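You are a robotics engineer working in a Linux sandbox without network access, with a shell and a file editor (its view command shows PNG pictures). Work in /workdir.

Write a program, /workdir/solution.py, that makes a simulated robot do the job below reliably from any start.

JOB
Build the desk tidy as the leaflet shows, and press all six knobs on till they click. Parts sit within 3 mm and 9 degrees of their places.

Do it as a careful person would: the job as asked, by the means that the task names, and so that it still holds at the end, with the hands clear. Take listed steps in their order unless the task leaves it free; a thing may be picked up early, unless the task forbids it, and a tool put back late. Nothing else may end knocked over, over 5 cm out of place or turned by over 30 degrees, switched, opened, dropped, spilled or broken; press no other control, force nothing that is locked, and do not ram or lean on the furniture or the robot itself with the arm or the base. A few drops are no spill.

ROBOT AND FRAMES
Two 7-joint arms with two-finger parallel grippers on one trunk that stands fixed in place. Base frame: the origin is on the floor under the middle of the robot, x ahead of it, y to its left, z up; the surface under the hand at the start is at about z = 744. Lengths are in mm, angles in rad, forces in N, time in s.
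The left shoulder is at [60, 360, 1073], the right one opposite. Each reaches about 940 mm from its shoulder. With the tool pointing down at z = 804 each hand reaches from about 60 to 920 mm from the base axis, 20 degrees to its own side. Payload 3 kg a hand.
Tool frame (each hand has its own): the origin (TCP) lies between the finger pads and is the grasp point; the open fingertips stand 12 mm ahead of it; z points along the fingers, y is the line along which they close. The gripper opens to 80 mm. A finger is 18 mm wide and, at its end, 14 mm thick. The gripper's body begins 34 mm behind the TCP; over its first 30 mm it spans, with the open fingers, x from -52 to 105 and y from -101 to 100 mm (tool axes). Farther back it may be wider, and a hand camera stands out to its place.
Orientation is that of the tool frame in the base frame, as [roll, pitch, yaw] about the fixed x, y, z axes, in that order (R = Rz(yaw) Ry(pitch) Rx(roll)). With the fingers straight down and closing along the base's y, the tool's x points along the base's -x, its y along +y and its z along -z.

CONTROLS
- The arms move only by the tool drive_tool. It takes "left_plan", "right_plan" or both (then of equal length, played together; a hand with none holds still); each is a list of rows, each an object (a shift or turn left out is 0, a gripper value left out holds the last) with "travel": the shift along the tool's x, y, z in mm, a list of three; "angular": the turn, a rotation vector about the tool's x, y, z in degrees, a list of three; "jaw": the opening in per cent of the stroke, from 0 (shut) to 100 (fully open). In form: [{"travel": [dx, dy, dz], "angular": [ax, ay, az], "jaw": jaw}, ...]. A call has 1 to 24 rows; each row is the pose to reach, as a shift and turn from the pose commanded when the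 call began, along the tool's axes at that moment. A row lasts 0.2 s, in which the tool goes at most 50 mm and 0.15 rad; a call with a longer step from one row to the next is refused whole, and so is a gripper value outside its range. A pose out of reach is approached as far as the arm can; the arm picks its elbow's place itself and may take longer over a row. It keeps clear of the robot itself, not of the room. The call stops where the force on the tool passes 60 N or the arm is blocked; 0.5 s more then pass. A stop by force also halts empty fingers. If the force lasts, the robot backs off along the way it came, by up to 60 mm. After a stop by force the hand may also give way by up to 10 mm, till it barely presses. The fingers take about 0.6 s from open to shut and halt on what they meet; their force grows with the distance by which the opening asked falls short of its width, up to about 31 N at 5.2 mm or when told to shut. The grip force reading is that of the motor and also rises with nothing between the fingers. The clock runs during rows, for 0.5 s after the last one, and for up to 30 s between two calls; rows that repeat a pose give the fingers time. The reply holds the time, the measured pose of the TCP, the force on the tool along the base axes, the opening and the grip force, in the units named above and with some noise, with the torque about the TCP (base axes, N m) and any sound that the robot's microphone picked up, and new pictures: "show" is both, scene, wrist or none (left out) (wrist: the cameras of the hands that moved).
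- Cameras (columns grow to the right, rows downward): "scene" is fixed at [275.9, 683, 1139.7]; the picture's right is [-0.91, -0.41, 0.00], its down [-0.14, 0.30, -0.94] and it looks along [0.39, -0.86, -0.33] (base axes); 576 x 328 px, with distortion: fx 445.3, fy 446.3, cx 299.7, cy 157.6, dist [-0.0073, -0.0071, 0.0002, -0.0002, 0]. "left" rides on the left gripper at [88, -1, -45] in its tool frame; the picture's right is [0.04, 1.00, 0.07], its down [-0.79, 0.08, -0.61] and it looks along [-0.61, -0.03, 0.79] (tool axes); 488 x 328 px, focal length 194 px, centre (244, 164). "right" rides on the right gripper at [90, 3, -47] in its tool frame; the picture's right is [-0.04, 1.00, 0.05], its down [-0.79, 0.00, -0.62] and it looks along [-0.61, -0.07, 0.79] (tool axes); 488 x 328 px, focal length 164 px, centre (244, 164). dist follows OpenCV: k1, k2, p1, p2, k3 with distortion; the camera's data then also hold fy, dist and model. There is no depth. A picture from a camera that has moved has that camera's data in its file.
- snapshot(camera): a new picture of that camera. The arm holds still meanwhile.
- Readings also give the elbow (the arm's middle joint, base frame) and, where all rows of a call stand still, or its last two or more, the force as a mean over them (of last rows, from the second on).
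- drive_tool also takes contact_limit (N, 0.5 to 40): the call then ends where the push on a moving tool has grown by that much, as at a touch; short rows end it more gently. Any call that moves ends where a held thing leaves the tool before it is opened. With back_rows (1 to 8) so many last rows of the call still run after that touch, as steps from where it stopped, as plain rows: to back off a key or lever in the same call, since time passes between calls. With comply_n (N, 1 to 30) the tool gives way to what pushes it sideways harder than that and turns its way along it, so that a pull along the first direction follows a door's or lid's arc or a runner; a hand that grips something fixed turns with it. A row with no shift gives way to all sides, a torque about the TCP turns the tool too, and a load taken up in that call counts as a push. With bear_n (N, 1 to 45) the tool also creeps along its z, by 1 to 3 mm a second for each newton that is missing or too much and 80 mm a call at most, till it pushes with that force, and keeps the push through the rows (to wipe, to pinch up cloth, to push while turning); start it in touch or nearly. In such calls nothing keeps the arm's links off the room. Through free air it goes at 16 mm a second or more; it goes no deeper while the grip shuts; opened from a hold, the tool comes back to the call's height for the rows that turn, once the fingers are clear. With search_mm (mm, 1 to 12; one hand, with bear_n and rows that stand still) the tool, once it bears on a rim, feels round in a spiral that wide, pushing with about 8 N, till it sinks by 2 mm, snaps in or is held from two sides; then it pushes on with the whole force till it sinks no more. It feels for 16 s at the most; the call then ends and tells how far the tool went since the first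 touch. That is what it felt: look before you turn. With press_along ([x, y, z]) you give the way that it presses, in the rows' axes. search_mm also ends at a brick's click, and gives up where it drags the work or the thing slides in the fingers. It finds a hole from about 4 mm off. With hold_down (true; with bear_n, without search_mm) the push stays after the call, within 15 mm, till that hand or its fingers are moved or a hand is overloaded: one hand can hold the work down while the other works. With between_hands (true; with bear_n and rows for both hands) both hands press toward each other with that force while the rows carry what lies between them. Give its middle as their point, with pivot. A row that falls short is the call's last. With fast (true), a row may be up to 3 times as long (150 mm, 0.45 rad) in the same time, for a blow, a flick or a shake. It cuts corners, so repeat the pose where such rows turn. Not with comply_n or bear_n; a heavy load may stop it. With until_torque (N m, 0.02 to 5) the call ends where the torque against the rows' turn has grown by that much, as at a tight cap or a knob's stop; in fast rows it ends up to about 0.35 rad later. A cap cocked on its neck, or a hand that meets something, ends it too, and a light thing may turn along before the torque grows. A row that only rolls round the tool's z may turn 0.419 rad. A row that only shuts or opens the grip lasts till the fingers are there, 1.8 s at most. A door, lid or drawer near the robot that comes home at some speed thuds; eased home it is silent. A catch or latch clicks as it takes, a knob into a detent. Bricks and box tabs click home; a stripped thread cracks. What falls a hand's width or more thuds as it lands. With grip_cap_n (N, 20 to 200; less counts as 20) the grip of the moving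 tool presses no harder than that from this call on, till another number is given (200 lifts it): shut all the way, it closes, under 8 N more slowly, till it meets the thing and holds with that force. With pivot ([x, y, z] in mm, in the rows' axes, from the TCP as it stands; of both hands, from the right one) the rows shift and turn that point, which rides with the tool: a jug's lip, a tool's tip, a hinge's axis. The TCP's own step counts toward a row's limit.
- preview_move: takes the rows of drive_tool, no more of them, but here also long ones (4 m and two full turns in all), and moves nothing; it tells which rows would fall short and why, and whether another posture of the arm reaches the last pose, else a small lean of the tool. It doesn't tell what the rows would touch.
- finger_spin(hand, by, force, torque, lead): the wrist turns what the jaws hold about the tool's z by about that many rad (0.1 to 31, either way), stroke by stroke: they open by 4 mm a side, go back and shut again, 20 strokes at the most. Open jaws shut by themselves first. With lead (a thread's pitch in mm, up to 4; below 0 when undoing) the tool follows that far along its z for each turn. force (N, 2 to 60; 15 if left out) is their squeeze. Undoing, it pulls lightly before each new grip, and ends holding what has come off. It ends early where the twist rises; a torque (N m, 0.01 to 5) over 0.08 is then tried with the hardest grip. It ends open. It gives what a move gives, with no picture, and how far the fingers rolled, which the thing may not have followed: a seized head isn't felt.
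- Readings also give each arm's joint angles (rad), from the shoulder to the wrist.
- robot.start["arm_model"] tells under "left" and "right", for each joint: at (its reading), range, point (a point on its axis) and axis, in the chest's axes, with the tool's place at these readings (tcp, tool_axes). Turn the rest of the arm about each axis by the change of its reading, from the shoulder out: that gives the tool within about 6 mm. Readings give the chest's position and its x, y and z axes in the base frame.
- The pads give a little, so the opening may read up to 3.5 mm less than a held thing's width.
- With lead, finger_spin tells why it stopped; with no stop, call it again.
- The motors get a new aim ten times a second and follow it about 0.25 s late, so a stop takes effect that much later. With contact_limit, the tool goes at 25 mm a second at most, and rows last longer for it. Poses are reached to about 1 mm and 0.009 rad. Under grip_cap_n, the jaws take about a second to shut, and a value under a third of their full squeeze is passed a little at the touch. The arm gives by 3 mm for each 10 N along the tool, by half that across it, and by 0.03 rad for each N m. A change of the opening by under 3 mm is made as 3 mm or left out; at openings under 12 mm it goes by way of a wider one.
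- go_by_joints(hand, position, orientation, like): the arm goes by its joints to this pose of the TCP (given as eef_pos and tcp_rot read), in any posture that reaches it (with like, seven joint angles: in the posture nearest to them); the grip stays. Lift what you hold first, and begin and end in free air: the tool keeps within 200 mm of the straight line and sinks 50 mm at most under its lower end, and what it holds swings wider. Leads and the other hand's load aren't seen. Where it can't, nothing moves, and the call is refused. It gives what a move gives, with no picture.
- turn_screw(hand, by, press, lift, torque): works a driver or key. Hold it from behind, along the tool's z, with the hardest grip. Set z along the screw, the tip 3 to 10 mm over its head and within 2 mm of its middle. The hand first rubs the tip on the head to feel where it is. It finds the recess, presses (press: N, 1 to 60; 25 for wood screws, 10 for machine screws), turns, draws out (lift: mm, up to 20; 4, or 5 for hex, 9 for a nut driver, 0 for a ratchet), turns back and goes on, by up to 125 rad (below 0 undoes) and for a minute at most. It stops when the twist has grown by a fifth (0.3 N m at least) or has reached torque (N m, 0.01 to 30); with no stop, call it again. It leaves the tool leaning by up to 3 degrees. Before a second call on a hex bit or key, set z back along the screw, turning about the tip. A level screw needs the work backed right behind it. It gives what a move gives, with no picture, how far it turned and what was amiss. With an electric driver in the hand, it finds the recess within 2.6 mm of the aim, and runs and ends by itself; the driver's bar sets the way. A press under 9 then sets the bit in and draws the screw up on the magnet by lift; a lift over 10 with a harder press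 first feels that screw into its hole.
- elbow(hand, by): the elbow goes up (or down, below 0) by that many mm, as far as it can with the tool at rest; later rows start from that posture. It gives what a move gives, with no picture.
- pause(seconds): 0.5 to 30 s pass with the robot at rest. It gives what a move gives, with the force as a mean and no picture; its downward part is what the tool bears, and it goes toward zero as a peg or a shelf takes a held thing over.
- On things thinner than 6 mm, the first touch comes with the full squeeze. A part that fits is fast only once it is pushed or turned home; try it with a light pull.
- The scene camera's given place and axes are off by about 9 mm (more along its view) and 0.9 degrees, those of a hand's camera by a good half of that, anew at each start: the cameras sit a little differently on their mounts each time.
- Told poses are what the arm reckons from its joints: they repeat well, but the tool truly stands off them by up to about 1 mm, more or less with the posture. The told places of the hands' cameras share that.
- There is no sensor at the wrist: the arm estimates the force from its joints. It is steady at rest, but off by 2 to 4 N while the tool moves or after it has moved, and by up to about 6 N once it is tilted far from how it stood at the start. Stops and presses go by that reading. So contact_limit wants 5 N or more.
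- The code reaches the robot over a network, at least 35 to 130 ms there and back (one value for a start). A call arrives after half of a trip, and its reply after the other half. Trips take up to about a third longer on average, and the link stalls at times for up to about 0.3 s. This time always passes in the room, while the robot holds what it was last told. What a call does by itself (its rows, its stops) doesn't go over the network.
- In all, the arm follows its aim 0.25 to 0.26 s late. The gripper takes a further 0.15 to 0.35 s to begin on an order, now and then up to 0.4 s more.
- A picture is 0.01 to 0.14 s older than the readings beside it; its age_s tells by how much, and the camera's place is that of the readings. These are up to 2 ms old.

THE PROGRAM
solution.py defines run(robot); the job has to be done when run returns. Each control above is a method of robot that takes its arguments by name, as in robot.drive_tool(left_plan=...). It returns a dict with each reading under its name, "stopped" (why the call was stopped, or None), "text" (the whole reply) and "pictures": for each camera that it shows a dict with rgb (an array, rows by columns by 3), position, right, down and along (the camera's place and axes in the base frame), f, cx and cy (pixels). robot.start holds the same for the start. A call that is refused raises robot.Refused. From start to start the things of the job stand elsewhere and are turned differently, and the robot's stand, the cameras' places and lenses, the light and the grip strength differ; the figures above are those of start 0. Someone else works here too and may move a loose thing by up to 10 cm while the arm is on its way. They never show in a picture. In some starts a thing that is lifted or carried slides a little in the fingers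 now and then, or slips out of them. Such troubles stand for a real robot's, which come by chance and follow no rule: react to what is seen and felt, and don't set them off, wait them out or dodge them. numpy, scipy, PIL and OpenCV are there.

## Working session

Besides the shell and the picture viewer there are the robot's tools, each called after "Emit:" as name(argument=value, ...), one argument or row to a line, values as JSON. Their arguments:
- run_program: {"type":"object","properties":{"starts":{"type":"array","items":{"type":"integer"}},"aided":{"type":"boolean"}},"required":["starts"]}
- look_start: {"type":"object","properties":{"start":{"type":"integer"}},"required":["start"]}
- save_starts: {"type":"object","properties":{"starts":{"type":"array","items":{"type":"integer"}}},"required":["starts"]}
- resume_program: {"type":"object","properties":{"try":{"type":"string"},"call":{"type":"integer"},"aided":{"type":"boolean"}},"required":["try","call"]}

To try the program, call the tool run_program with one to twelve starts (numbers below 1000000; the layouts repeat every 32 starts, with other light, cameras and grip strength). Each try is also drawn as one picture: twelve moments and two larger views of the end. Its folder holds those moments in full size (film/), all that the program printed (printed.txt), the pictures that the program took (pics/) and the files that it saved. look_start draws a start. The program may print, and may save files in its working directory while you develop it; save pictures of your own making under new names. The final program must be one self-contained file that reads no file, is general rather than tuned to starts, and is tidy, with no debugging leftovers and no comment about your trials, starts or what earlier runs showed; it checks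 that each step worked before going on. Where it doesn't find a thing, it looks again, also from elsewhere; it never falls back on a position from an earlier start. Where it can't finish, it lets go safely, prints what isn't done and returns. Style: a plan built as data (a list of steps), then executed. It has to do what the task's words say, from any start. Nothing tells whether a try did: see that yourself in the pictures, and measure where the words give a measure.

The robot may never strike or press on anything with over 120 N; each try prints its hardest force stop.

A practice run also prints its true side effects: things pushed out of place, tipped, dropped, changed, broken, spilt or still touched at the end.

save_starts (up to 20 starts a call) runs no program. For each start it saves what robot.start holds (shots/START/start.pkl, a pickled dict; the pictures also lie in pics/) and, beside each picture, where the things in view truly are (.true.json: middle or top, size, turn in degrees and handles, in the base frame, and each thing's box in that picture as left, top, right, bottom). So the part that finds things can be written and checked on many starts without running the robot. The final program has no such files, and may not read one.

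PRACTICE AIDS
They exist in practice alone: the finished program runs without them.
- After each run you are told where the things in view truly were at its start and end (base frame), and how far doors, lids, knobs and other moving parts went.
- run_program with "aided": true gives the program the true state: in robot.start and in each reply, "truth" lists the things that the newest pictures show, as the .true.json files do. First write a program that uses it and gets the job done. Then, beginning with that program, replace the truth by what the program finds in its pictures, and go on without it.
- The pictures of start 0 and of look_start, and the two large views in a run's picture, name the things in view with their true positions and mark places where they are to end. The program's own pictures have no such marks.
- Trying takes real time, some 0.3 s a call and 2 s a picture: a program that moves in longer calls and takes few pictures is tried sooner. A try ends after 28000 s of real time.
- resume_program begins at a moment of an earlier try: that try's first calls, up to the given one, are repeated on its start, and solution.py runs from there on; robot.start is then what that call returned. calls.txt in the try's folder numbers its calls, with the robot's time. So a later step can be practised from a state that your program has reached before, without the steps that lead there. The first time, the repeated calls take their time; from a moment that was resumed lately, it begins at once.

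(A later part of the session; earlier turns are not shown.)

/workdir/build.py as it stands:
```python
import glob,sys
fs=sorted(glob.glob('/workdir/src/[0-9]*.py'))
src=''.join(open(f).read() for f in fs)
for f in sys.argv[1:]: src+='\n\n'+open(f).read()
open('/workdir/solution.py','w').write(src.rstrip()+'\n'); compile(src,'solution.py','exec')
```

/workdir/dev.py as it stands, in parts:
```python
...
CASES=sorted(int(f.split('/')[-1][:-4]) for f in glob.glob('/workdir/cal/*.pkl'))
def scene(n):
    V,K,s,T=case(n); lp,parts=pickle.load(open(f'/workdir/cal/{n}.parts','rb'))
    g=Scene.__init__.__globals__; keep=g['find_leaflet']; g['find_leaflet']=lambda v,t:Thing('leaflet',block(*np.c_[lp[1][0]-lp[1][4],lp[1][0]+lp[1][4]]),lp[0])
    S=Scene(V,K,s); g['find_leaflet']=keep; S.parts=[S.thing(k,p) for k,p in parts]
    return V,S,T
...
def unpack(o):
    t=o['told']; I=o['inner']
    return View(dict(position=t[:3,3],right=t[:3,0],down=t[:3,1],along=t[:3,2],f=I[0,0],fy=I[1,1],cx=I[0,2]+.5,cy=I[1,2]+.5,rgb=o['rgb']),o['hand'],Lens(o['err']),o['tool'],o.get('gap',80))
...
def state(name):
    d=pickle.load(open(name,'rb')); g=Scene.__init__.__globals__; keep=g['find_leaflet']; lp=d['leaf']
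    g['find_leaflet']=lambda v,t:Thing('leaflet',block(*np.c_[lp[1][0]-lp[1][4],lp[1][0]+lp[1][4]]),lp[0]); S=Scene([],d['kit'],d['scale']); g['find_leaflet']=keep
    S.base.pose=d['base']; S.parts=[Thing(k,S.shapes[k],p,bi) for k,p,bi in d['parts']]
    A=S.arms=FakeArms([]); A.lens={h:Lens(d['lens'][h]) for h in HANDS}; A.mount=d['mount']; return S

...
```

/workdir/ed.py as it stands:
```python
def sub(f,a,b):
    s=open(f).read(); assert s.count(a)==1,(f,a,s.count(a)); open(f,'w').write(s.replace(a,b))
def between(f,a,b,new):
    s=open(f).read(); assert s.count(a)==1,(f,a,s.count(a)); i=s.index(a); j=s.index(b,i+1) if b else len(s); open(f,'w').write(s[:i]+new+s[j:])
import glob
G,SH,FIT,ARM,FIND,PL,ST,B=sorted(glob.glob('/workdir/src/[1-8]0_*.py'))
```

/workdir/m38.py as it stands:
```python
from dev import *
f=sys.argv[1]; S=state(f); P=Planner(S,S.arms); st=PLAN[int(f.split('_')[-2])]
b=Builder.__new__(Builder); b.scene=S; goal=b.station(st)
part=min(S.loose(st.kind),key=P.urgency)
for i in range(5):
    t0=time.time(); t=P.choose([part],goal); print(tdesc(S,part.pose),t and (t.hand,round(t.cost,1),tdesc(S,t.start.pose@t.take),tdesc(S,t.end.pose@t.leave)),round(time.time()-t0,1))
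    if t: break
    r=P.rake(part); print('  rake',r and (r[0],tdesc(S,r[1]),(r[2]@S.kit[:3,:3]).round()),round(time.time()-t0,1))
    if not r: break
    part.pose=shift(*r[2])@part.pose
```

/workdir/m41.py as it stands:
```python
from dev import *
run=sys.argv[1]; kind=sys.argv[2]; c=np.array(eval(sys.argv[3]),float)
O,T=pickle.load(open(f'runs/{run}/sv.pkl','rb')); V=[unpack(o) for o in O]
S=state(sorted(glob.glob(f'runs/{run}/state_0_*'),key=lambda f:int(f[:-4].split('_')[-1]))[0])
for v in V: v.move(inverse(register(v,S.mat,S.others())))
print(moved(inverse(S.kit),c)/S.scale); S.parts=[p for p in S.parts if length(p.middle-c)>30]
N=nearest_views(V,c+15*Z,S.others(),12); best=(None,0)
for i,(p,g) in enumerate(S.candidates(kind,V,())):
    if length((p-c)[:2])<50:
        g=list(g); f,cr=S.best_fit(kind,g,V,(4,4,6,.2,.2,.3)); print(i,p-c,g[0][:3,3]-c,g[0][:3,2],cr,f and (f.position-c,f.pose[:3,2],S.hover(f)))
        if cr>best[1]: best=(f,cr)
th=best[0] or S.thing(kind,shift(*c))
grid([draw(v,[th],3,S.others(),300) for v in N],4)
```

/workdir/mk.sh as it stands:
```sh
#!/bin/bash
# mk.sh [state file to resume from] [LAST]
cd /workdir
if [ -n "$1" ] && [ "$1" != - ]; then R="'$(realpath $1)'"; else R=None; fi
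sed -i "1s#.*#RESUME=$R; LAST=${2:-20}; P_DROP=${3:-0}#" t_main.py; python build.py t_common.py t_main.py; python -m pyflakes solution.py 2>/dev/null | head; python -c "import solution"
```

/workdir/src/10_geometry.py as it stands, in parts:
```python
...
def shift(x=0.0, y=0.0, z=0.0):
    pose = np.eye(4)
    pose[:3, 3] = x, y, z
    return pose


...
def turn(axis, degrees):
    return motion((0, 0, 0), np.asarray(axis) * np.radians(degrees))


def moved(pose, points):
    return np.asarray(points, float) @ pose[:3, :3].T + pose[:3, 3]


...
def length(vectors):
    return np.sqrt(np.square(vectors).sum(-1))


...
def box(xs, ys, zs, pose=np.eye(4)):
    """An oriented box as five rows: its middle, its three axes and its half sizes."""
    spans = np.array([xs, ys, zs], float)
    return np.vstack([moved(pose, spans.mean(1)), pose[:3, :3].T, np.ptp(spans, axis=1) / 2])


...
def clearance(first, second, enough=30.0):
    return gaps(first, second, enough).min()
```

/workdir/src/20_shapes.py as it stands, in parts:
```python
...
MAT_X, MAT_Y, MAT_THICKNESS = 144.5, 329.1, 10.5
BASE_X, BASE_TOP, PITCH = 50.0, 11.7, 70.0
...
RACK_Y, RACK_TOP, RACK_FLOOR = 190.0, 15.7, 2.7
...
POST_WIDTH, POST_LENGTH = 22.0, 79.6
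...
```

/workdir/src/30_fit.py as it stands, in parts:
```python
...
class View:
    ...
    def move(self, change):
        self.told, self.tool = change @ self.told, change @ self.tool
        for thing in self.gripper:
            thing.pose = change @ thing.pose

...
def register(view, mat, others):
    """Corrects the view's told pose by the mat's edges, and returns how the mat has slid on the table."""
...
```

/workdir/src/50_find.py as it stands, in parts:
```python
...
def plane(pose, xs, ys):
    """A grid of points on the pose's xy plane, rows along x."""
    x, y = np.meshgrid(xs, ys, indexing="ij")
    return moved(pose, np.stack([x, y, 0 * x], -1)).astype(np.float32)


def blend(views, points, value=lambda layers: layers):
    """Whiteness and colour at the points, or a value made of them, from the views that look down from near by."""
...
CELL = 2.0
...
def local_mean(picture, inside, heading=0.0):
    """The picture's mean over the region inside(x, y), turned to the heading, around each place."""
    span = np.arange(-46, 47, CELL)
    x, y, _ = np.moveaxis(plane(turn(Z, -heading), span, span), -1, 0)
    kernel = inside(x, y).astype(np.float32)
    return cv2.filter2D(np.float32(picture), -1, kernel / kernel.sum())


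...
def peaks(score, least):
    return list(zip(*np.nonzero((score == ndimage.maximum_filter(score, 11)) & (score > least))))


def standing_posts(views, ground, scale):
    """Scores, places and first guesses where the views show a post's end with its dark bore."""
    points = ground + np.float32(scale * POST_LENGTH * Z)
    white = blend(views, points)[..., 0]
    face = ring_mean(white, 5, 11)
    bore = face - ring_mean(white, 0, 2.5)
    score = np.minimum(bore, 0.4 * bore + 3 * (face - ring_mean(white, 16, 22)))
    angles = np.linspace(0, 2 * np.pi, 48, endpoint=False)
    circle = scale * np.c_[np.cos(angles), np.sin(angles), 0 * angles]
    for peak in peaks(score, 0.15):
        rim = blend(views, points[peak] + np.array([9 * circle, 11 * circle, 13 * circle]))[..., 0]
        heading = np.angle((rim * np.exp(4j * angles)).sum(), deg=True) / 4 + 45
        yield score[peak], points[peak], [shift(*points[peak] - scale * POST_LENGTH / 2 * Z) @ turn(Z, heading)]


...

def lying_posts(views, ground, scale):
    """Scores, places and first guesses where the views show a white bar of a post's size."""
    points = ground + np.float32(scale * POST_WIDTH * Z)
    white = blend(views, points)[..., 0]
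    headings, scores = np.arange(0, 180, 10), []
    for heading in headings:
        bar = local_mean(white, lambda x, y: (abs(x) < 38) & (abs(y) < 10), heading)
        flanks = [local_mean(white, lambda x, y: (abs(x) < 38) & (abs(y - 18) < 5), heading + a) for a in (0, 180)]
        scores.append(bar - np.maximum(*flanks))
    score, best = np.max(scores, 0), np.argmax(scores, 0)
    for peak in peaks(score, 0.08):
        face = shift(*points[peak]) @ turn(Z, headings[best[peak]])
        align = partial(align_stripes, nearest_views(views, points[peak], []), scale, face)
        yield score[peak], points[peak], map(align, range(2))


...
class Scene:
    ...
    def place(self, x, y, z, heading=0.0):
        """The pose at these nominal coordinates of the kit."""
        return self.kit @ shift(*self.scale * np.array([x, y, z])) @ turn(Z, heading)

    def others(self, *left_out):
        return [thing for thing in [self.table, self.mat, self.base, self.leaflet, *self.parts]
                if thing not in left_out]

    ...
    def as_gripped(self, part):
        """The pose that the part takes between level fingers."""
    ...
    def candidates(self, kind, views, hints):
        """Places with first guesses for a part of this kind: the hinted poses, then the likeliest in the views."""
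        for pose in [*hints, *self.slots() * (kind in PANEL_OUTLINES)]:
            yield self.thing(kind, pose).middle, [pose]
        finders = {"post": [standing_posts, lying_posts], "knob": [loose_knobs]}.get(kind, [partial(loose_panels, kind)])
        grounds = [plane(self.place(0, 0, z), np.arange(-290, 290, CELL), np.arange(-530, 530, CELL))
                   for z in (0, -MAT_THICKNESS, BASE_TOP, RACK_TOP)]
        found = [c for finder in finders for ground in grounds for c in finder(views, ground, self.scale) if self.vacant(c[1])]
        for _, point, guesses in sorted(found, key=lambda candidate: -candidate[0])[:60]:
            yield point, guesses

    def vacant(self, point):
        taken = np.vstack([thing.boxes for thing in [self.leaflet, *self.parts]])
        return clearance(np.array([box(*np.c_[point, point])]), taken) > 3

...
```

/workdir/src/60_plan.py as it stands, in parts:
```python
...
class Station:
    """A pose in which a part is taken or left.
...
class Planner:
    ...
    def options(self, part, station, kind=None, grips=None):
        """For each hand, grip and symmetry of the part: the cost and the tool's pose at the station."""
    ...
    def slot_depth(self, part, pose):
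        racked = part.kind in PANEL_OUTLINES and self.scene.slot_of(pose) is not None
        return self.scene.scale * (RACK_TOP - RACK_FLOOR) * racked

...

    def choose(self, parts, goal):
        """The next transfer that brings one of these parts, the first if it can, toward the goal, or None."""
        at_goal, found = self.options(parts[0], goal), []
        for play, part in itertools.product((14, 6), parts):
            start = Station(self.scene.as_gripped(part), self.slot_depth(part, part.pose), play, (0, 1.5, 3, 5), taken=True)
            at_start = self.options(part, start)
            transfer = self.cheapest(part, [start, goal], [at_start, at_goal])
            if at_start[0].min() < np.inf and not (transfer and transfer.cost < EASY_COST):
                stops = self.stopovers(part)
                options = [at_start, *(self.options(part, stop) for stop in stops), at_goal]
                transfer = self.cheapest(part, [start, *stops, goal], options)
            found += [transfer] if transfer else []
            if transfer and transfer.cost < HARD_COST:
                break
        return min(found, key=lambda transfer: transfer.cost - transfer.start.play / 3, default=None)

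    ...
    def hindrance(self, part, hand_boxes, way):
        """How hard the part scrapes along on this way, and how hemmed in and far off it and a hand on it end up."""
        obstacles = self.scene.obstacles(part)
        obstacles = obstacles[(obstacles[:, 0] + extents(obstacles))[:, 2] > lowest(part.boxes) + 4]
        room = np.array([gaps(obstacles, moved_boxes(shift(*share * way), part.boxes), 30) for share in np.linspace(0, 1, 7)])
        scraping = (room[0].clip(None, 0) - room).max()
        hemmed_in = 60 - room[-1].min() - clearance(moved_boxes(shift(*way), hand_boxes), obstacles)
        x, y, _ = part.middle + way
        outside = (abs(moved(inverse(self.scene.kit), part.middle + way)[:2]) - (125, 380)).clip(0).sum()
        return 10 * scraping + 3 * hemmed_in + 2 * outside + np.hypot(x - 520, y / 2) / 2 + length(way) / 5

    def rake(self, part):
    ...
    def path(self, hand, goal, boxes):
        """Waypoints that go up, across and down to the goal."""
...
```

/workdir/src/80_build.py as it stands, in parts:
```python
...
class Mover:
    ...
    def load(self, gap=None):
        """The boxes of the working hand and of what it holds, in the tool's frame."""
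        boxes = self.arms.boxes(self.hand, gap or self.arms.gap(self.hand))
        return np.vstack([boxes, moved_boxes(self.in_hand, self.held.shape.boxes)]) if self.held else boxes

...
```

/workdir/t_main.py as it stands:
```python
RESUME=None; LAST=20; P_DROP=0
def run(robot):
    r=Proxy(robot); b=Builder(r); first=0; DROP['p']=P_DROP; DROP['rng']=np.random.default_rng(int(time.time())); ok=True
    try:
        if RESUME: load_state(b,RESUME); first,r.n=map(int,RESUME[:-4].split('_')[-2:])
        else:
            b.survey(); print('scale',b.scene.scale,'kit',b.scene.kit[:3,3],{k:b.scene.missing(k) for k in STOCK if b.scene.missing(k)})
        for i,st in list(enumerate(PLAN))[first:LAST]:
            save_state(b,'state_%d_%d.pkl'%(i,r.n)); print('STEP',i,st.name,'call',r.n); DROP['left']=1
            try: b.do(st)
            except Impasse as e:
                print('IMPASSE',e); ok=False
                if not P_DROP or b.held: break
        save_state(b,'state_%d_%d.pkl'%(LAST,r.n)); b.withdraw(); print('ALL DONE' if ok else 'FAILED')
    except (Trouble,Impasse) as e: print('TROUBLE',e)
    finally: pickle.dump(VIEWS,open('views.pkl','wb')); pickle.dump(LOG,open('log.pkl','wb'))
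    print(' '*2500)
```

View /workdir/v/a.png

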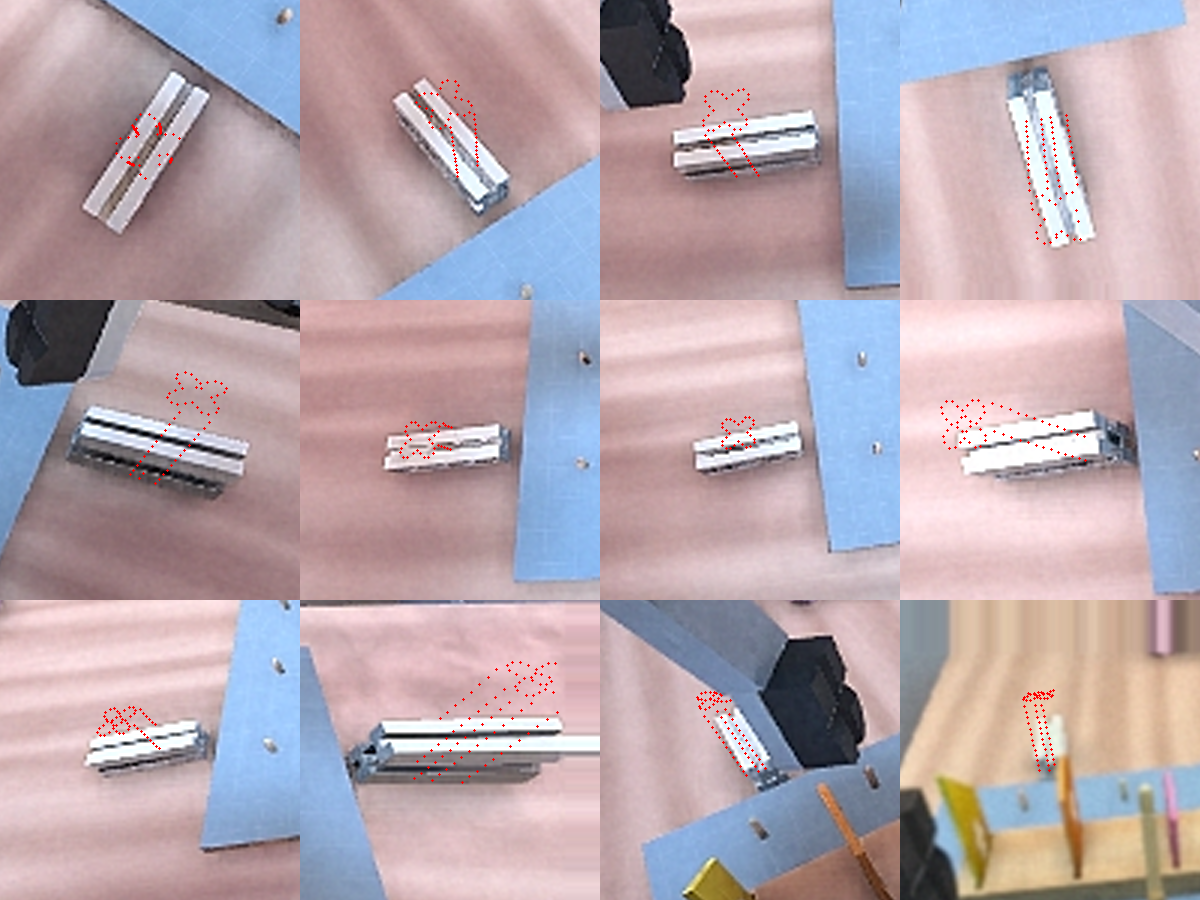

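```bash
cd /workdir && sed -n 1,214p src/30_fit.py
```

```text
# ---------------------------------------------------------------- fitting shapes to pictures


@dataclass(eq=False)
class Lens:
    """How a hand camera truly sits against its told place."""
    error: np.ndarray = field(default_factory=lambda: np.eye(4))


class View:
    """One picture of a hand camera, with the fingers that stand in it."""

    def __init__(self, picture, hand, lens, tool, gap):
        self.hand, self.lens, self.tool = hand, lens, tool
        self.told = shift(*picture["position"])
        axes = np.c_[picture["right"], picture["down"], picture["along"]]
        self.told[:3, :3] = Rotation.from_matrix(axes).as_matrix()
        self.inner = np.array([[picture["f"], 0, picture["cx"] - 0.5],
                               [0, picture.get("fy", picture["f"]), picture["cy"] - 0.5], [0, 0, 1]])
        self.rgb = np.asarray(picture["rgb"], np.float32)
        if picture.get("dist") is not None:
            self.rgb = cv2.undistort(self.rgb, self.inner, np.asarray(picture["dist"], float))
        self.gripper = [Thing("finger", FINGER, tool @ turn(Z, a) @ shift(y=gap / 2 - 1, z=1)) for a in (0, 180)]
        self.gripper.append(Thing("palm", PALM, tool))

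    @property
    def camera(self):
        return self.told @ self.lens.error

    def move(self, change):
        self.told, self.tool = change @ self.told, change @ self.tool
        for thing in self.gripper:
            thing.pose = change @ thing.pose

    def matrix(self, camera=None):
        """The 3x4 projection, with the calibrated camera or a trial one."""
        return self.inner @ inverse(self.camera if camera is None else camera)[:3]

    def shows(self, points, things=()):
        """Which points lie in the picture and behind neither the things nor the fingers."""
        pixels, depth = project(self.matrix(), points)
        seen = (depth > 20) & (pixels > 3).all(1) & (pixels < np.array(self.rgb.shape[1::-1]) - 4).all(1)
        eye = self.camera[:3, 3]
        for thing in [*self.gripper, *things]:
            back = inverse(thing.pose)
            seen[seen] = ~thing.shape.hides(moved(back, eye), moved(back, points[seen]))
        return seen

    @cached_property
    def layers(self):
        """For each pixel: how much whiter it is than its surroundings, its colour, and its weight."""
        free = np.ones(self.rgb.shape[:2], np.float32)
        for thing in self.gripper:
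            for solid in thing.shape.solids:
                pixels = project(self.matrix() @ thing.pose, solid)[0].clip(-3000, 3000)
                cv2.fillConvexPoly(free, cv2.convexHull(pixels.round().astype(np.int32)), 0)
        weight = cv2.blur(cv2.erode(free, np.ones((7, 7)), borderValue=0), (7, 7))
        logs = np.log(self.rgb + 10)
        white = logs.min(2) - cv2.GaussianBlur(logs.min(2), (0, 0), 15)
        return np.dstack([white, logs[..., ::2] - logs[..., 1:2], weight])

    def layers_at(self, points):
        return sample(self.layers, project(self.matrix().astype(np.float32), points)[0])


def project(matrix, points):
    rays = points @ matrix[:, :3].T + matrix[:, 3]
    return rays[..., :2] / np.maximum(rays[..., 2:], 1e-3), rays[..., 2]


def sample(image, pixels, outside=0.0, smooth=cv2.INTER_LINEAR):
    """The image's values at a two-dimensional array of pixel places."""
    return cv2.remap(image, pixels.astype(np.float32), None, smooth, borderValue=(outside,) * 4)


def knob_outline(eye, scale):
    """Points and directions of a knob's outline and hole as seen from the eye, in the knob's frame."""
    angles = np.linspace(0, 2 * np.pi, 40, endpoint=False)
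    cloud = scale * np.vstack([np.c_[r * np.cos(angles), r * np.sin(angles), np.full(40, z)]
                               for r, z in KNOB_PROFILE])
    seen = moved(inverse(along(eye, -eye)), cloud)
    flat = seen[:, :2] / seen[:, 2:]
    ring = ConvexHull(flat).vertices
    ring = np.r_[ring, ring[0]]
    run = np.r_[0, np.cumsum(length(np.diff(flat[ring], axis=0)))]
    stations = (np.arange(40) + 0.5) / 40 * run[-1]
    points = np.array([np.interp(stations, run, cloud[ring, k]) for k in range(3)]).T
    directions = unit(np.diff(cloud[ring], axis=0))[np.searchsorted(run, stations) - 1]
    if unit(eye)[2] < -0.6:
        circle = np.c_[np.cos(angles), np.sin(angles), 0 * angles][::4]
        points = np.r_[points, scale * (KNOB_HOLE * circle - KNOB_HEIGHT / 2 * Z)]
        directions = np.r_[directions, np.cross(Z, circle)]
    return points, directions


def visible_marks(view, thing, others):
    """The thing's edge points and directions (in its own frame) that the view shows cleanly."""
    eye = moved(inverse(thing.pose), view.camera[:3, 3])
    if thing.kind == "knob":
        points, directions = knob_outline(eye, 2 * thing.shape.boxes[0, 4, 2] / KNOB_HEIGHT)
    else:
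        marks = thing.shape.marks
        rays = eye - marks[:, 0]
        facing = np.einsum("nij,nj->ni", marks[:, 2:4], unit(rays))
        breadth = facing * marks[:, 4, :2] * (view.inner[0, 0] / length(rays))[:, None]
        keep = (facing > 0.02).any(1) & ~((breadth > 0.3) & (breadth < 1.8)).any(1)
        keep[keep] = ~thing.shape.hides(eye, marks[keep, 0])
        points, directions = marks[keep, 0], marks[keep, 1]
    seen = view.shows(moved(thing.pose, points), [other for other in others if other is not thing])
    return points[seen], directions[seen]


def find_edges(view, matrix, points, directions, radius):
    """For each edge point: the nearby edge in the picture, its normal, and its contrast."""
    pixels = project(matrix, points)[0]
    tangents = unit(project(matrix, points + 0.5 * directions)[0] - pixels)
    normals = tangents[:, ::-1] * [1, -1]
    offsets = np.arange(-radius - 1, radius + 1.01, 0.5)
    line = pixels[:, None] + offsets[:, None] * normals[:, None]
    profile = sum(sample(view.rgb, line + k * tangents[:, None], smooth=cv2.INTER_CUBIC) for k in (-1, 0, 1)) / 3
    slope = length(profile[:, 2:] - profile[:, :-2])
    before, here, after = slope[:, :-2], slope[:, 1:-1], slope[:, 2:]
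    offsets = offsets[2:-2]
    merit = ((here >= before) & (here > after)) * here * np.exp(-1.5 * np.square(offsets / radius))
    best = np.arange(len(points)), merit.argmax(1)
    bend = np.minimum(before[best] - 2 * here[best] + after[best], -1e-6)
    found = offsets[best[1]] + np.clip(0.25 * (before[best] - after[best]) / bend, -0.25, 0.25)
    return pixels + found[:, None] * normals, normals, here[best] * (merit[best] > 0)


@dataclass
class Fit:
    values: np.ndarray
    spread: np.ndarray
    agreement: float
    count: int


def fit_edges(sights, model, sigmas, radii):
    """Finds the values for which model(values), one projection for each sight, meets the pictures.

    A sight is (view, points, directions); sigmas say how far each value may be from zero,
    and radii how many pixels around each edge are searched in each round.
    """
    sigmas = np.asarray(sigmas, float)
    values, steps = np.zeros(len(sigmas)), np.diag(sigmas * 1e-3)
    used = [i for i, sight in enumerate(sights) if len(sight[1])]
    normal, agreeing = np.diag(sigmas ** -2.0), 0
    for radius in radii:
        matrices = np.array(model(values))
        edges = {i: find_edges(sights[i][0], matrices[i], *sights[i][1:], radius) for i in used}
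        slopes = np.array([(np.array(model(values + step)) - matrices) / step.sum() for step in steps])
        for tolerance in (radius / 2, radius / 3, radius / 5):
            normal, pull, agreeing = np.diag(sigmas ** -2.0), -values / sigmas ** 2, 0
            matrices = model(values)
            for i in used:
                points, (targets, normals, contrast) = sights[i][1], edges[i]
                pixels, depth = project(matrices[i], points)
                miss = ((pixels - targets) * normals).sum(1)
                weight = np.clip((contrast - 3) / 15, 0, 1) / np.square(1 + np.square(miss / tolerance) / 2) * 4
                by_ray = np.c_[normals, -(normals * pixels).sum(1)] / depth[:, None]
                by_matrix = by_ray[:, :, None] * np.c_[points, np.ones(len(points))][:, None]
                jacobian = by_matrix.reshape(-1, 12) @ slopes[:, i].reshape(-1, 12).T
                normal += jacobian.T @ (jacobian * weight[:, None])
                pull -= jacobian.T @ (weight * miss)
                agreeing += (np.clip((contrast - 3) / 6, 0, 1) * (abs(miss) < 0.7)).sum()
            values = values + np.linalg.solve(normal, pull)
    count = sum(len(sight[1]) for sight in sights)
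    return Fit(values, np.sqrt(np.diag(np.linalg.inv(normal))), agreeing / max(count, 1), count)


def fit_thing(thing, views, others, sigmas, radii=(3, 2, 1.5), frame=None):
    """Moves the thing, along and about its own axes or the frame's, to where the views show it."""
    frame = thing.pose if frame is None else frame
    within = inverse(frame) @ thing.pose
    sights = [(view, *visible_marks(view, thing, others)) for view in views]
    matrices = np.array([view.matrix() @ frame for view in views]).reshape(-1, 3, 4)
    fit = fit_edges(sights, lambda v: matrices @ (motion(v[:3], v[3:]) @ within), sigmas, radii)
    thing.pose = frame @ motion(fit.values[:3], fit.values[3:]) @ within
    return fit


def fit_from(guesses, thing, views, others, sigmas, frame=None, enough=0.85):
    """Fits the thing from each guess in turn till one agrees well enough, and leaves it at the best."""
    results = []
    for thing.pose in guesses:
        results.append((fit_thing(thing, views, others, sigmas, (4, 3, 2, 1.5), frame), thing.pose))
        if results[-1][0].agreement > enough:
            break
    fit, thing.pose = max(results, key=lambda result: result[0].agreement)
    return fit


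def register(view, mat, others):
    """Corrects the view's told pose by the mat's edges, and returns how the mat has slid on the table."""
    sights = [(view, *visible_marks(view, mat, others))]
    mount = inverse(view.tool) @ view.camera

    def attempt(x, y):
        def slid(values):
            return mat.pose @ motion((x + values[6], y + values[7], 0), values[8] * Z)

        fit = fit_edges(sights, lambda v: [view.matrix(nudged(view.tool, v) @ mount) @ slid(v)],
                        [0.5] * 3 + [0.002] * 3 + [0.7, 0.7, 0.003], (5, 4, 3, 2, 1.5))
        return fit, slid(fit.values)

    fit, pose = attempt(0, 0)
    if fit.agreement < 0.75 and fit.count > 30:
        trials = itertools.starmap(attempt, sorted(itertools.product(range(-12, 13, 4), repeat=2), key=length))
        fit, pose = next((trial for trial in trials if trial[0].agreement > 0.85), (fit, pose))
    view.move(nudged(view.tool, fit.values) @ inverse(view.tool))
    return pose @ inverse(mat.pose)
```

```bash
cd /workdir && cat > m42.py <<'E'
from dev import *
import os
def cases():
    for n in CASES:
        V,S,T=scene(n); yield n,V,S,T
    for f in sorted(glob.glob('runs/02[2-9]*/sv.pkl')):
        O,T=pickle.load(open(f,'rb'))
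        if T and any('post' in t['name'] and 30<t['tilt']<150 for t in T):
            yield f[5:-7],[unpack(o) for o in O],state(sorted(glob.glob(f[:-6]+'state_0_*'),key=lambda f:int(f[:-4].split('_')[-1]))[0]),T
if not os.path.exists('v/lp.pkl'):
    D=[]
    for n,V,S,T in cases():
        L=[np.array(t['centre']) for t in T if 'post' in t['name'] and 30<t['tilt']<150]
        if not L: continue
        for v in V: v.move(inverse(register(v,S.mat,S.others())))
        S.parts=[p for p in S.parts if p.kind!='knob' and min(length(p.middle-c) for c in L)>20]
        G=[plane(S.place(0,0,z+POST_WIDTH),np.arange(-290,290,CELL),np.arange(-530,530,CELL)) for z in (0,-MAT_THICKNESS,BASE_TOP,RACK_TOP)]
        D.append((n,L,G,[blend(V,g) for g in G],np.vstack([t.boxes for t in [S.leaflet,*S.parts]])))
    pickle.dump(D,open('v/lp.pkl','wb'))
D=pickle.load(open('v/lp.pkl','rb'))
def band(w,y0,h,a): return local_mean(w,lambda x,y:(abs(x)<38)&(abs(y-y0)<h),a)
def old(B,a): w=B[...,0]; return band(w,0,10,a)-np.maximum(band(w,18,5,a),band(w,-18,5,a))
def s1(B,a,k=0): 
    w=B[...,0]; s=np.minimum(band(w,7,3,a),band(w,-7,3,a)); return s-np.maximum(band(w,18,5,a),band(w,-18,5,a))+k*(s-band(w,0,1.5,a))
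def s2(B,a): return s1(B,a,1)
def s3(B,a):
    w=B[...,0]; s=np.minimum(band(w,7,3,a),band(w,-7,3,a)); return np.minimum(s-np.maximum(band(w,17,4,a),band(w,-17,4,a)),.1+2*(s-band(w,0,1.5,a)))
for n,L,G,Bs,taken in D:
    out=[]
    for f in (old,s1,s2,s3):
        C=[]
        for g,B in zip(G,Bs):
            sc=np.max([f(B,a) for a in range(0,180,10)],0); C+=[(sc[p],g[p]) for p in peaks(sc,.02) if clearance(np.array([box(*np.c_[g[p],g[p]])]),taken)>3]
        false=[s for s,p in C if min(length((p-c)[:2]) for c in L)>40]
        best=[max([s for s,p in C if length((p-c)[:2])<16],default=0) for c in L]
        out.append(' '.join('%.2f/%d'%(b,sum(s>b for s in false)) for b in best))
    print(n,' | '.join(out))
E
python m42.py
```

```text
105 0.39/0 | 0.39/0 | 0.49/1 | 0.33/0
127 0.41/0 | 0.47/0 | 0.65/0 | 0.46/0
128 0.48/0 | 0.60/0 | 1.11/0 | 0.62/0
129 0.51/0 | 0.61/0 | 1.02/0 | 0.62/0
130 0.31/0 | 0.36/0 | 0.59/1 | 0.36/0
131 0.36/0 | 0.46/0 | 0.88/0 | 0.48/0
132 0.34/0 | 0.29/0 | 0.34/4 | 0.21/0
138 0.63/0 0.57/0 | 0.79/0 0.69/0 | 1.35/0 1.22/0 | 0.79/0 0.68/0
141 0.52/0 | 0.58/0 | 0.87/0 | 0.58/0
147 0.49/0 | 0.60/0 | 0.98/0 | 0.60/0
154 0.37/0 | 0.43/0 | 0.57/0 | 0.41/0
157 0.68/0 | 0.72/0 | 0.92/0 | 0.56/0
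158 0.44/0 | 0.54/0 | 0.89/0 | 0.54/0
023_start12 0.35/0 0.41/0 0.37/0 | 0.44/0 0.49/0 0.43/0 | 0.73/0 0.80/0 0.64/0 | 0.44/0 0.49/0 0.44/0
023_start3 0.34/0 | 0.44/0 | 0.82/0 | 0.45/0
025_start167 0.46/0 | 0.50/0 | 0.66/0 | 0.44/0
025_start168 0.44/0 | 0.54/0 | 0.88/0 | 0.55/0
025_start172 0.24/6 0.34/0 0.33/0 | 0.40/0 0.43/0 0.42/0 | 0.93/0 0.80/0 0.76/0 | 0.39/0 0.43/0 0.44/0
```

```bash
cd /workdir && cat > m43.py <<'E'
exec(open('m41.py').read().split('N=nearest')[0])
grounds = [plane(S.place(0, 0, z), np.arange(-290, 290, CELL), np.arange(-530, 530, CELL)) for z in (0, -MAT_THICKNESS, BASE_TOP, RACK_TOP)]
for f in (standing_posts,lying_posts):
    C=sorted([c for g in grounds for c in f(V,g,S.scale) if S.vacant(c[1])],key=lambda c:-c[0]); print(f.__name__,len(C),[(round(float(s),2),(moved(inverse(S.kit),p)/S.scale).round().astype(int).tolist()) for s,p,g in C[:64:3]])
E
python m43.py 025_start172 post 589,308,741
```

```text
[-60.02 380.75   0.46]
standing_posts 291 [(0.48, [278, 205, 91]), (0.46, [254, 38, 95]), (0.42, [258, 2, 95]), (0.38, [254, 101, 91]), (0.36, [270, 161, 80]), (0.33, [274, 151, 69]), (0.33, [222, -238, 91]), (0.32, [202, 54, 95]), (0.31, [256, -26, 80]), (0.3, [270, 185, 91]), (0.3, [266, 20, 91]), (0.3, [-125, 103, 91]), (0.29, [-268, 276, 91]), (0.27, [-60, -167, 69]), (0.26, [-143, 38, 95]), (0.26, [34, 244, 80]), (0.25, [270, 12, 80]), (0.25, [270, 187, 80]), (0.24, [-292, 270, 80]), (0.24, [26, -16, 69]), (0.23, [-131, 22, 95]), (0.23, [-248, 75, 95])]
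lying_posts 173 [(0.28, [2, 36, 11]), (0.26, [0, 34, 22]), (0.24, [-58, 379, 11]), (0.22, [-58, -189, 22]), (0.22, [0, -32, 22]), (0.2, [56, 189, 34]), (0.2, [-58, -189, 34]), (0.19, [-46, -165, 11]), (0.19, [-58, 189, 12]), (0.19, [2, 183, 38]), (0.18, [60, -187, 22]), (0.18, [-72, -155, 34]), (0.17, [97, 10, 11]), (0.16, [-60, -209, 22]), (0.16, [218, -143, 11]), (0.16, [181, 22, 22]), (0.15, [-2, 32, 38]), (0.15, [-189, -481, 11]), (0.15, [62, 191, 11]), (0.14, [64, -189, 11]), (0.14, [-87, -141, 11]), (0.14, [75, -157, 22])]
```

```bash
cd /workdir && python - <<'E'
from ed import *
sub(FIND,"""        yield score[peak], points[peak], [shift(*points[peak] - scale * POST_LENGTH / 2 * Z) @ turn(Z, heading)]""",
"""        middle = points[peak] - scale * POST_LENGTH / 2 * Z
        yield score[peak], middle, [shift(*middle) @ turn(Z, heading)]""")
between(FIND,"def lying_posts(","    score, best = np.max(scores, 0)",'''def lying_posts(views, ground, scale):
    """Scores, places and first guesses where the views show the two white stripes of a post's side."""
    def bands(heading, offset, half):
        return [local_mean(white, lambda x, y: (abs(x) < 38) & (abs(y - offset) < half), heading + a) for a in (0, 180)]

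    points = ground + np.float32(scale * POST_WIDTH * Z)
    white = blend(views, points)[..., 0]
    headings = np.arange(0, 180, 10)
    scores = [np.minimum(*bands(heading, 7, 3)) - np.maximum(*bands(heading, 18, 5)) for heading in headings]
''')
sub(FIND,"""        found = [c for finder in finders for ground in grounds for c in finder(views, ground, self.scale) if self.vacant(c[1])]
        for _, point, guesses in sorted(found, key=lambda candidate: -candidate[0])[:60]:
""","""        likeliest = []
        for finder in finders:
            found = [one for ground in grounds for one in finder(views, ground, self.scale) if self.vacant(one[1])]
            likeliest += sorted(found, key=lambda one: -one[0])[:50]
        for _, point, guesses in sorted(likeliest, key=lambda one: -one[0]):
""")
E
python m41.py 025_start172 post 589,308,741; python m11.py | grep -v '^   BAD [typo][eiru]' | cut -c1-90; sed -n '/STEP 0/,/STEP 2/p' runs/025_start172/printed.txt | grep -v steer | cut -c1-150 | head -30
```

```text
[-60.02 380.75   0.46]
7 [ 1.75 -1.98 10.97] [1.17 0.77 0.4 ] [-0.12  0.99 -0.01] 0.8863161 (array([1.18, 0.78, 0.03]), array([-0.12,  0.99,  0.  ]), np.float64(-0.21970123163710653))
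38 [-2.13 -4.25 21.39] [1.14 0.53 0.22] [-0.13  0.99 -0.01] 0.88607055 (array([1.18, 0.78, 0.03]), array([-0.12,  0.99,  0.  ]), np.float64(-0.2184152037616336))
83 [-2.02 -6.25 36.98] [ 3.27  2.67 14.63] [-0.14  0.93  0.34] 0.6796005 (array([0.88, 2.39, 9.68]), array([-0.17,  0.96,  0.21]), np.float64(-0.7689473876529789))
105 [3.5 1.1 7.4 1.6] leaf [200. 131.] 217.0 missing {} panel min 0.83 p0.0:90 p0.0:94 p0.
127 [ 3.5  1.8 61.4  1.4] leaf [216.  79.] 217.0 missing {} panel min 0.68 p0.0:92 p0.0:92
128 [3.4 0.6 6.2 1.6] leaf [166.  22.] 214.0 missing {} panel min 0.87 p0.0:94 p0.0:94 p0.
129 [3.5 1.8 6.  3.7] leaf [197.  -1.] 207.0 missing {} panel min 0.73 p0.0:91 p0.0:96 p0.
130 [ 3.8  3.  53.2  1.5] leaf [226. -65.] 195.0 missing {} panel min 0.74 p0.0:82 p0.0:91
131 [3.2 1.4 6.2 1.6] leaf [203.  85.] 217.0 missing {} panel min 0.79 p0.0:95 p0.0:90 p0.
132 [ 3.7  3.3 10.9  6.7] leaf [220. -79.] 217.0 missing {} panel min 0.63 p0.0:92 p0.0:88
138 [3.8 0.7 7.3 3.9] leaf [226.  18.] 217.0 missing {} panel min 0.85 p0.0:91 p0.0:93 p0.
141 [ 3.8  2.6 60.6  6.9] leaf [222. -52.] 198.0 missing {} panel min 0.70 p0.0:85 p0.0:88
147 [ 3.9  2.1 62.5  9.1] leaf [231. -58.] 196.0 missing {} panel min 0.78 p0.0:71 p0.0:94
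154 [4.  1.6 7.6 3.1] leaf [217.  83.] 209.0 missing {} panel min 0.84 p0.0:90 p0.0:90 p0.
155 [3.9 0.9 6.5 7.5] leaf [209.  38.] 215.0 missing {} panel min 0.86 p0.0:91 p0.0:90 p0.
157 [ 3.9  3.3 62.3 13.6] leaf [213. -32.] 211.0 missing {} panel min 0.76 p0.0:85 p0.0:85
158 [4.3 2.8 7.  6.5] leaf [ 165. -102.] 217.0 missing {} panel min 0.79 p0.0:94 p0.0:89 p
STEP 0 back middle post call 135
 RAKE post@[187, 24, 1] z[-1.0, 0.1, -0.0] y0.0 ('right', '[159, 28, 26] lean19 hd-3', array([ -2., -25.,   0.]))
    #141 {'stopped': "stopped in row 8 (right hand): contact"}
back middle post: the post part had to be drawn into the open
 searched #144-226 missing ['post'] ['post@[186, 1, 1] z[-1.0, 0.1, -0.0] y0.0'] [(0.0, 0.0), (0.0, 0.0), (0.0, 0.0), (0.0, 0.0), (0.0, 0.0)]
 RAKE post@[186, 1, 1] z[-1.0, 0.1, -0.0] y0.0 ('right', '[158, 4, 26] lean19 hd-3', array([ 2., 25., -0.]))
    #232 {'stopped': "stopped in row 8 (right hand): contact"}
back middle post: the post part had to be drawn into the open
 searched #234-314 missing ['post'] ['post@[186, 25, 1] z[-1.0, 0.1, -0.0] y0.0'] [(0.0, 0.0), (0.0, 0.0), (0.0, 0.0), (0.0, 0.32), (0.0, 0.0)]
 pick right 22.8 [163, 28, 15] lean20 hd-7 -> [-113, 275, 63] lean-70 hd149 STOPOVER t=677
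  #318 refit post 0.97/104 [ 0.16 -0.14  0.01  0.06]
  #320 refit post 0.88/98 [-0.69  0.24 -0.02  0.2 ]
  #326 hold 0.67/62 [-0.1   0.09  0.07 -0.06  0.26  0.09]
  SLID post true-believed in tool axes [1.3  0.32 1.51] tilt 178 0 after fit [1.4  0.24 1.44]
  #329 hold 0.70/62 [-0.16 -0.02  0.08 -0.04  0.35  0.01]
  lower 1.0 -1.0 [-0.26  0.41 -0.02] [-1.9 -3.9  1.8]
 pick right 1.6 [-121, 105, 72] lean0 hd55 -> [85, 0, 84] lean0 hd0  t=731
  #341 refit post 0.95/117 [ 0.37  0.44  0.   -0.09]
  #343 refit post 0.87/105 [ 0.2  -0.12 -0.   -0.32]
  #348 hold 0.93/98 [-0.3  -0.48  0.15  0.22  0.08 -0.08]
  lower 0.3 71.4 [-0.05  0.45 71.69] [ 0.6 -0.3 -0.5]
  lower 0.7 -1.0 [-0.06  0.33 -0.31] [-0.4 -1.   2.6]
  #358 refit seat 0.98/114 [ 0.08  0.75 -1.01 -0.7 ]
STEP 1 back left post call 358
 pick right 21.6 [176, -286, 6] lean20 hd-3 -> [-84, 90, 79] lean-70 hd120 STOPOVER t=763
  #361 refit post 0.94/113 [-0.51 -0.05  0.   -0.02]
  #363 refit post 0.73/90 [ 0.72 -0.29 -0.02  0.1 ]
    #367 {'stopped': 'stopped in row 23 (right hand): the held thing left the tool; the commanded pose is now the measured one', 'heard': 'thud'}
back left post: the post part slipped out of the fingers
 searched #367-446 missing ['post'] ['post@[15, 44, 52] z[-0.0, -0.0, 1.0] y0.0'] [(0.0, 0.0), (0.0, 0.0), (0.0, 0.0), (0.0, 0.0), (0.0, 0.0)]
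```

```bash
cd /workdir && python - <<'E'
from ed import *
sub(FIND,"key=lambda one: -one[0])[:50]","key=lambda one: -one[0])[:35]")
sub(PL,"""    def choose(self, parts, goal):""",'''    def resting_place(self, part, play):
        return Station(self.scene.as_gripped(part), self.slot_depth(part, part.pose), play, (0, 1.5, 3, 5), taken=True)

    def choose(self, parts, goal):''')
sub(PL,"            start = Station(self.scene.as_gripped(part), self.slot_depth(part, part.pose), play, (0, 1.5, 3, 5), taken=True)\n","            start = self.resting_place(part, play)\n")
sub(PL,"""        return 10 * scraping + 3 * hemmed_in + 2 * outside + np.hypot(x - 520, y / 2) / 2 + length(way) / 5
""","""        end = self.resting_place(part, 6)
        end.pose = shift(*way) @ end.pose
        awkward = min(self.options(part, end)[0].min(), 15)
        return 10 * scraping + 3 * hemmed_in + 2 * outside + 4 * awkward + np.hypot(x - 520, y / 2) / 2 + length(way) / 5
""")
E
python - <<'E'
from dev import *
for f in sorted(glob.glob('runs/025_start172/state_0_*'))[:2]:
    sys.argv=['',f]; exec(open('m38.py').read())
E
sed -n '/STEP 5/,/STEP 6/p' runs/025_start168/printed.txt | grep -v steer | cut -c1-150 | head -5;  sed -n '/STEP 0/,/STEP 1/p' runs/025_start174/printed.txt | cut -c1-150
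```

```text
[187, 24, 1] lean89 hd172 None 0.1
  rake ('right', '[159, 28, 26] lean19 hd-3', array([ -3., -50.,   0.])) 3.7
[184, -26, 1] lean89 hd172 ('right', np.float64(19.6), '[150, -21, 15] lean10 hd-7', '[-139, 270, 21] lean10 hd0') 1.1
[186, 1, 1] lean89 hd172 None 0.1
  rake ('right', '[169, 3, 26] lean19 hd-3', array([ -2., -25.,   0.])) 3.3
[184, -25, 1] lean89 hd172 ('right', np.float64(19.7), '[150, -20, 15] lean10 hd-7', '[-139, 270, 21] lean10 hd0') 1.1
STEP 5 front left post call 198
 RAKE post@[212, -176, 1] z[1.0, -0.0, 0.0] y0.0 ('right', '[193, -174, 26] lean-29 hd-167', array([ -2., -50.,  -0.]))
    #204 {'stopped': "stopped in row 8 (right hand): contact"}
front left post: the post part had to be drawn into the open
 searched #208-222 missing [] ['post@[210, -225, 1] z[1.0, -0.0, -0.0] y0.0'] [(0.0, 0.0), (0.0, 0.93)]
STEP 0 back middle post call 68
 pick right 1.7 [168, -42, 62] lean0 hd28 -> [85, 0, 84] lean0 hd0  t=98
  #71 refit post 0.95/107 [ 0.29  0.31 -0.01  1.07]
  #73 refit post 0.92/95 [ 0.16  0.04 -0.02 -0.95]
  #78 hold 0.95/85 [-0.69 -0.5  -0.01  0.51  0.03 -0.23]
  steer [ 0.37 -0.53 87.79] [ 0.06  0.33 -0.31]
    #84 {'stopped': "stopped in row 9 (right hand): contact"}
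  lower 8.1 68.1 [-0.37 -0.3  76.2 ] [-0.4  0.4  2.2]
  steer [-0.22  0.55 88.3 ] [ 0.04  0.27 -0.31]
    #89 {'stopped': "stopped in row 9 (right hand): contact"}
  lower 8.3 68.1 [-0.52 -0.16 76.43] [-0.2 -1.   1. ]
  steer [-0.19 -0.19 88.23] [-0.    0.11 -0.25]
    #94 {'stopped': "stopped in row 9 (right hand): contact"}
  lower 7.9 68.1 [ 1.1  -0.65 76.01] [0.  1.6 1.2]
  steer [-0.48  0.19 86.81] [ 0.03  0.22 -0.25]
    #99 {'stopped': "stopped in row 9 (right hand): contact"}
  lower 8.1 68.1 [-0.51  0.57 76.23] [-0.5 -0.9  1. ]
  steer [-0.15  0.12 86.91] [ 0.03  0.22 -0.25]
  lower 0.5 68.1 [-0.28 -0.48 68.61] [-0.9 -0.2  1.2]
  lower 0.8 -1.0 [ 0.06 -0.77 -0.27] [-1.7 -0.3  1.1]
  #109 refit seat 0.93/99 [-0.07 -0.39 -1.23 -0.31]
STEP 1 back left post call 109
```

```bash
cd /workdir && ./mk.sh - 20 0 && echo ok
```

```text
ok
```

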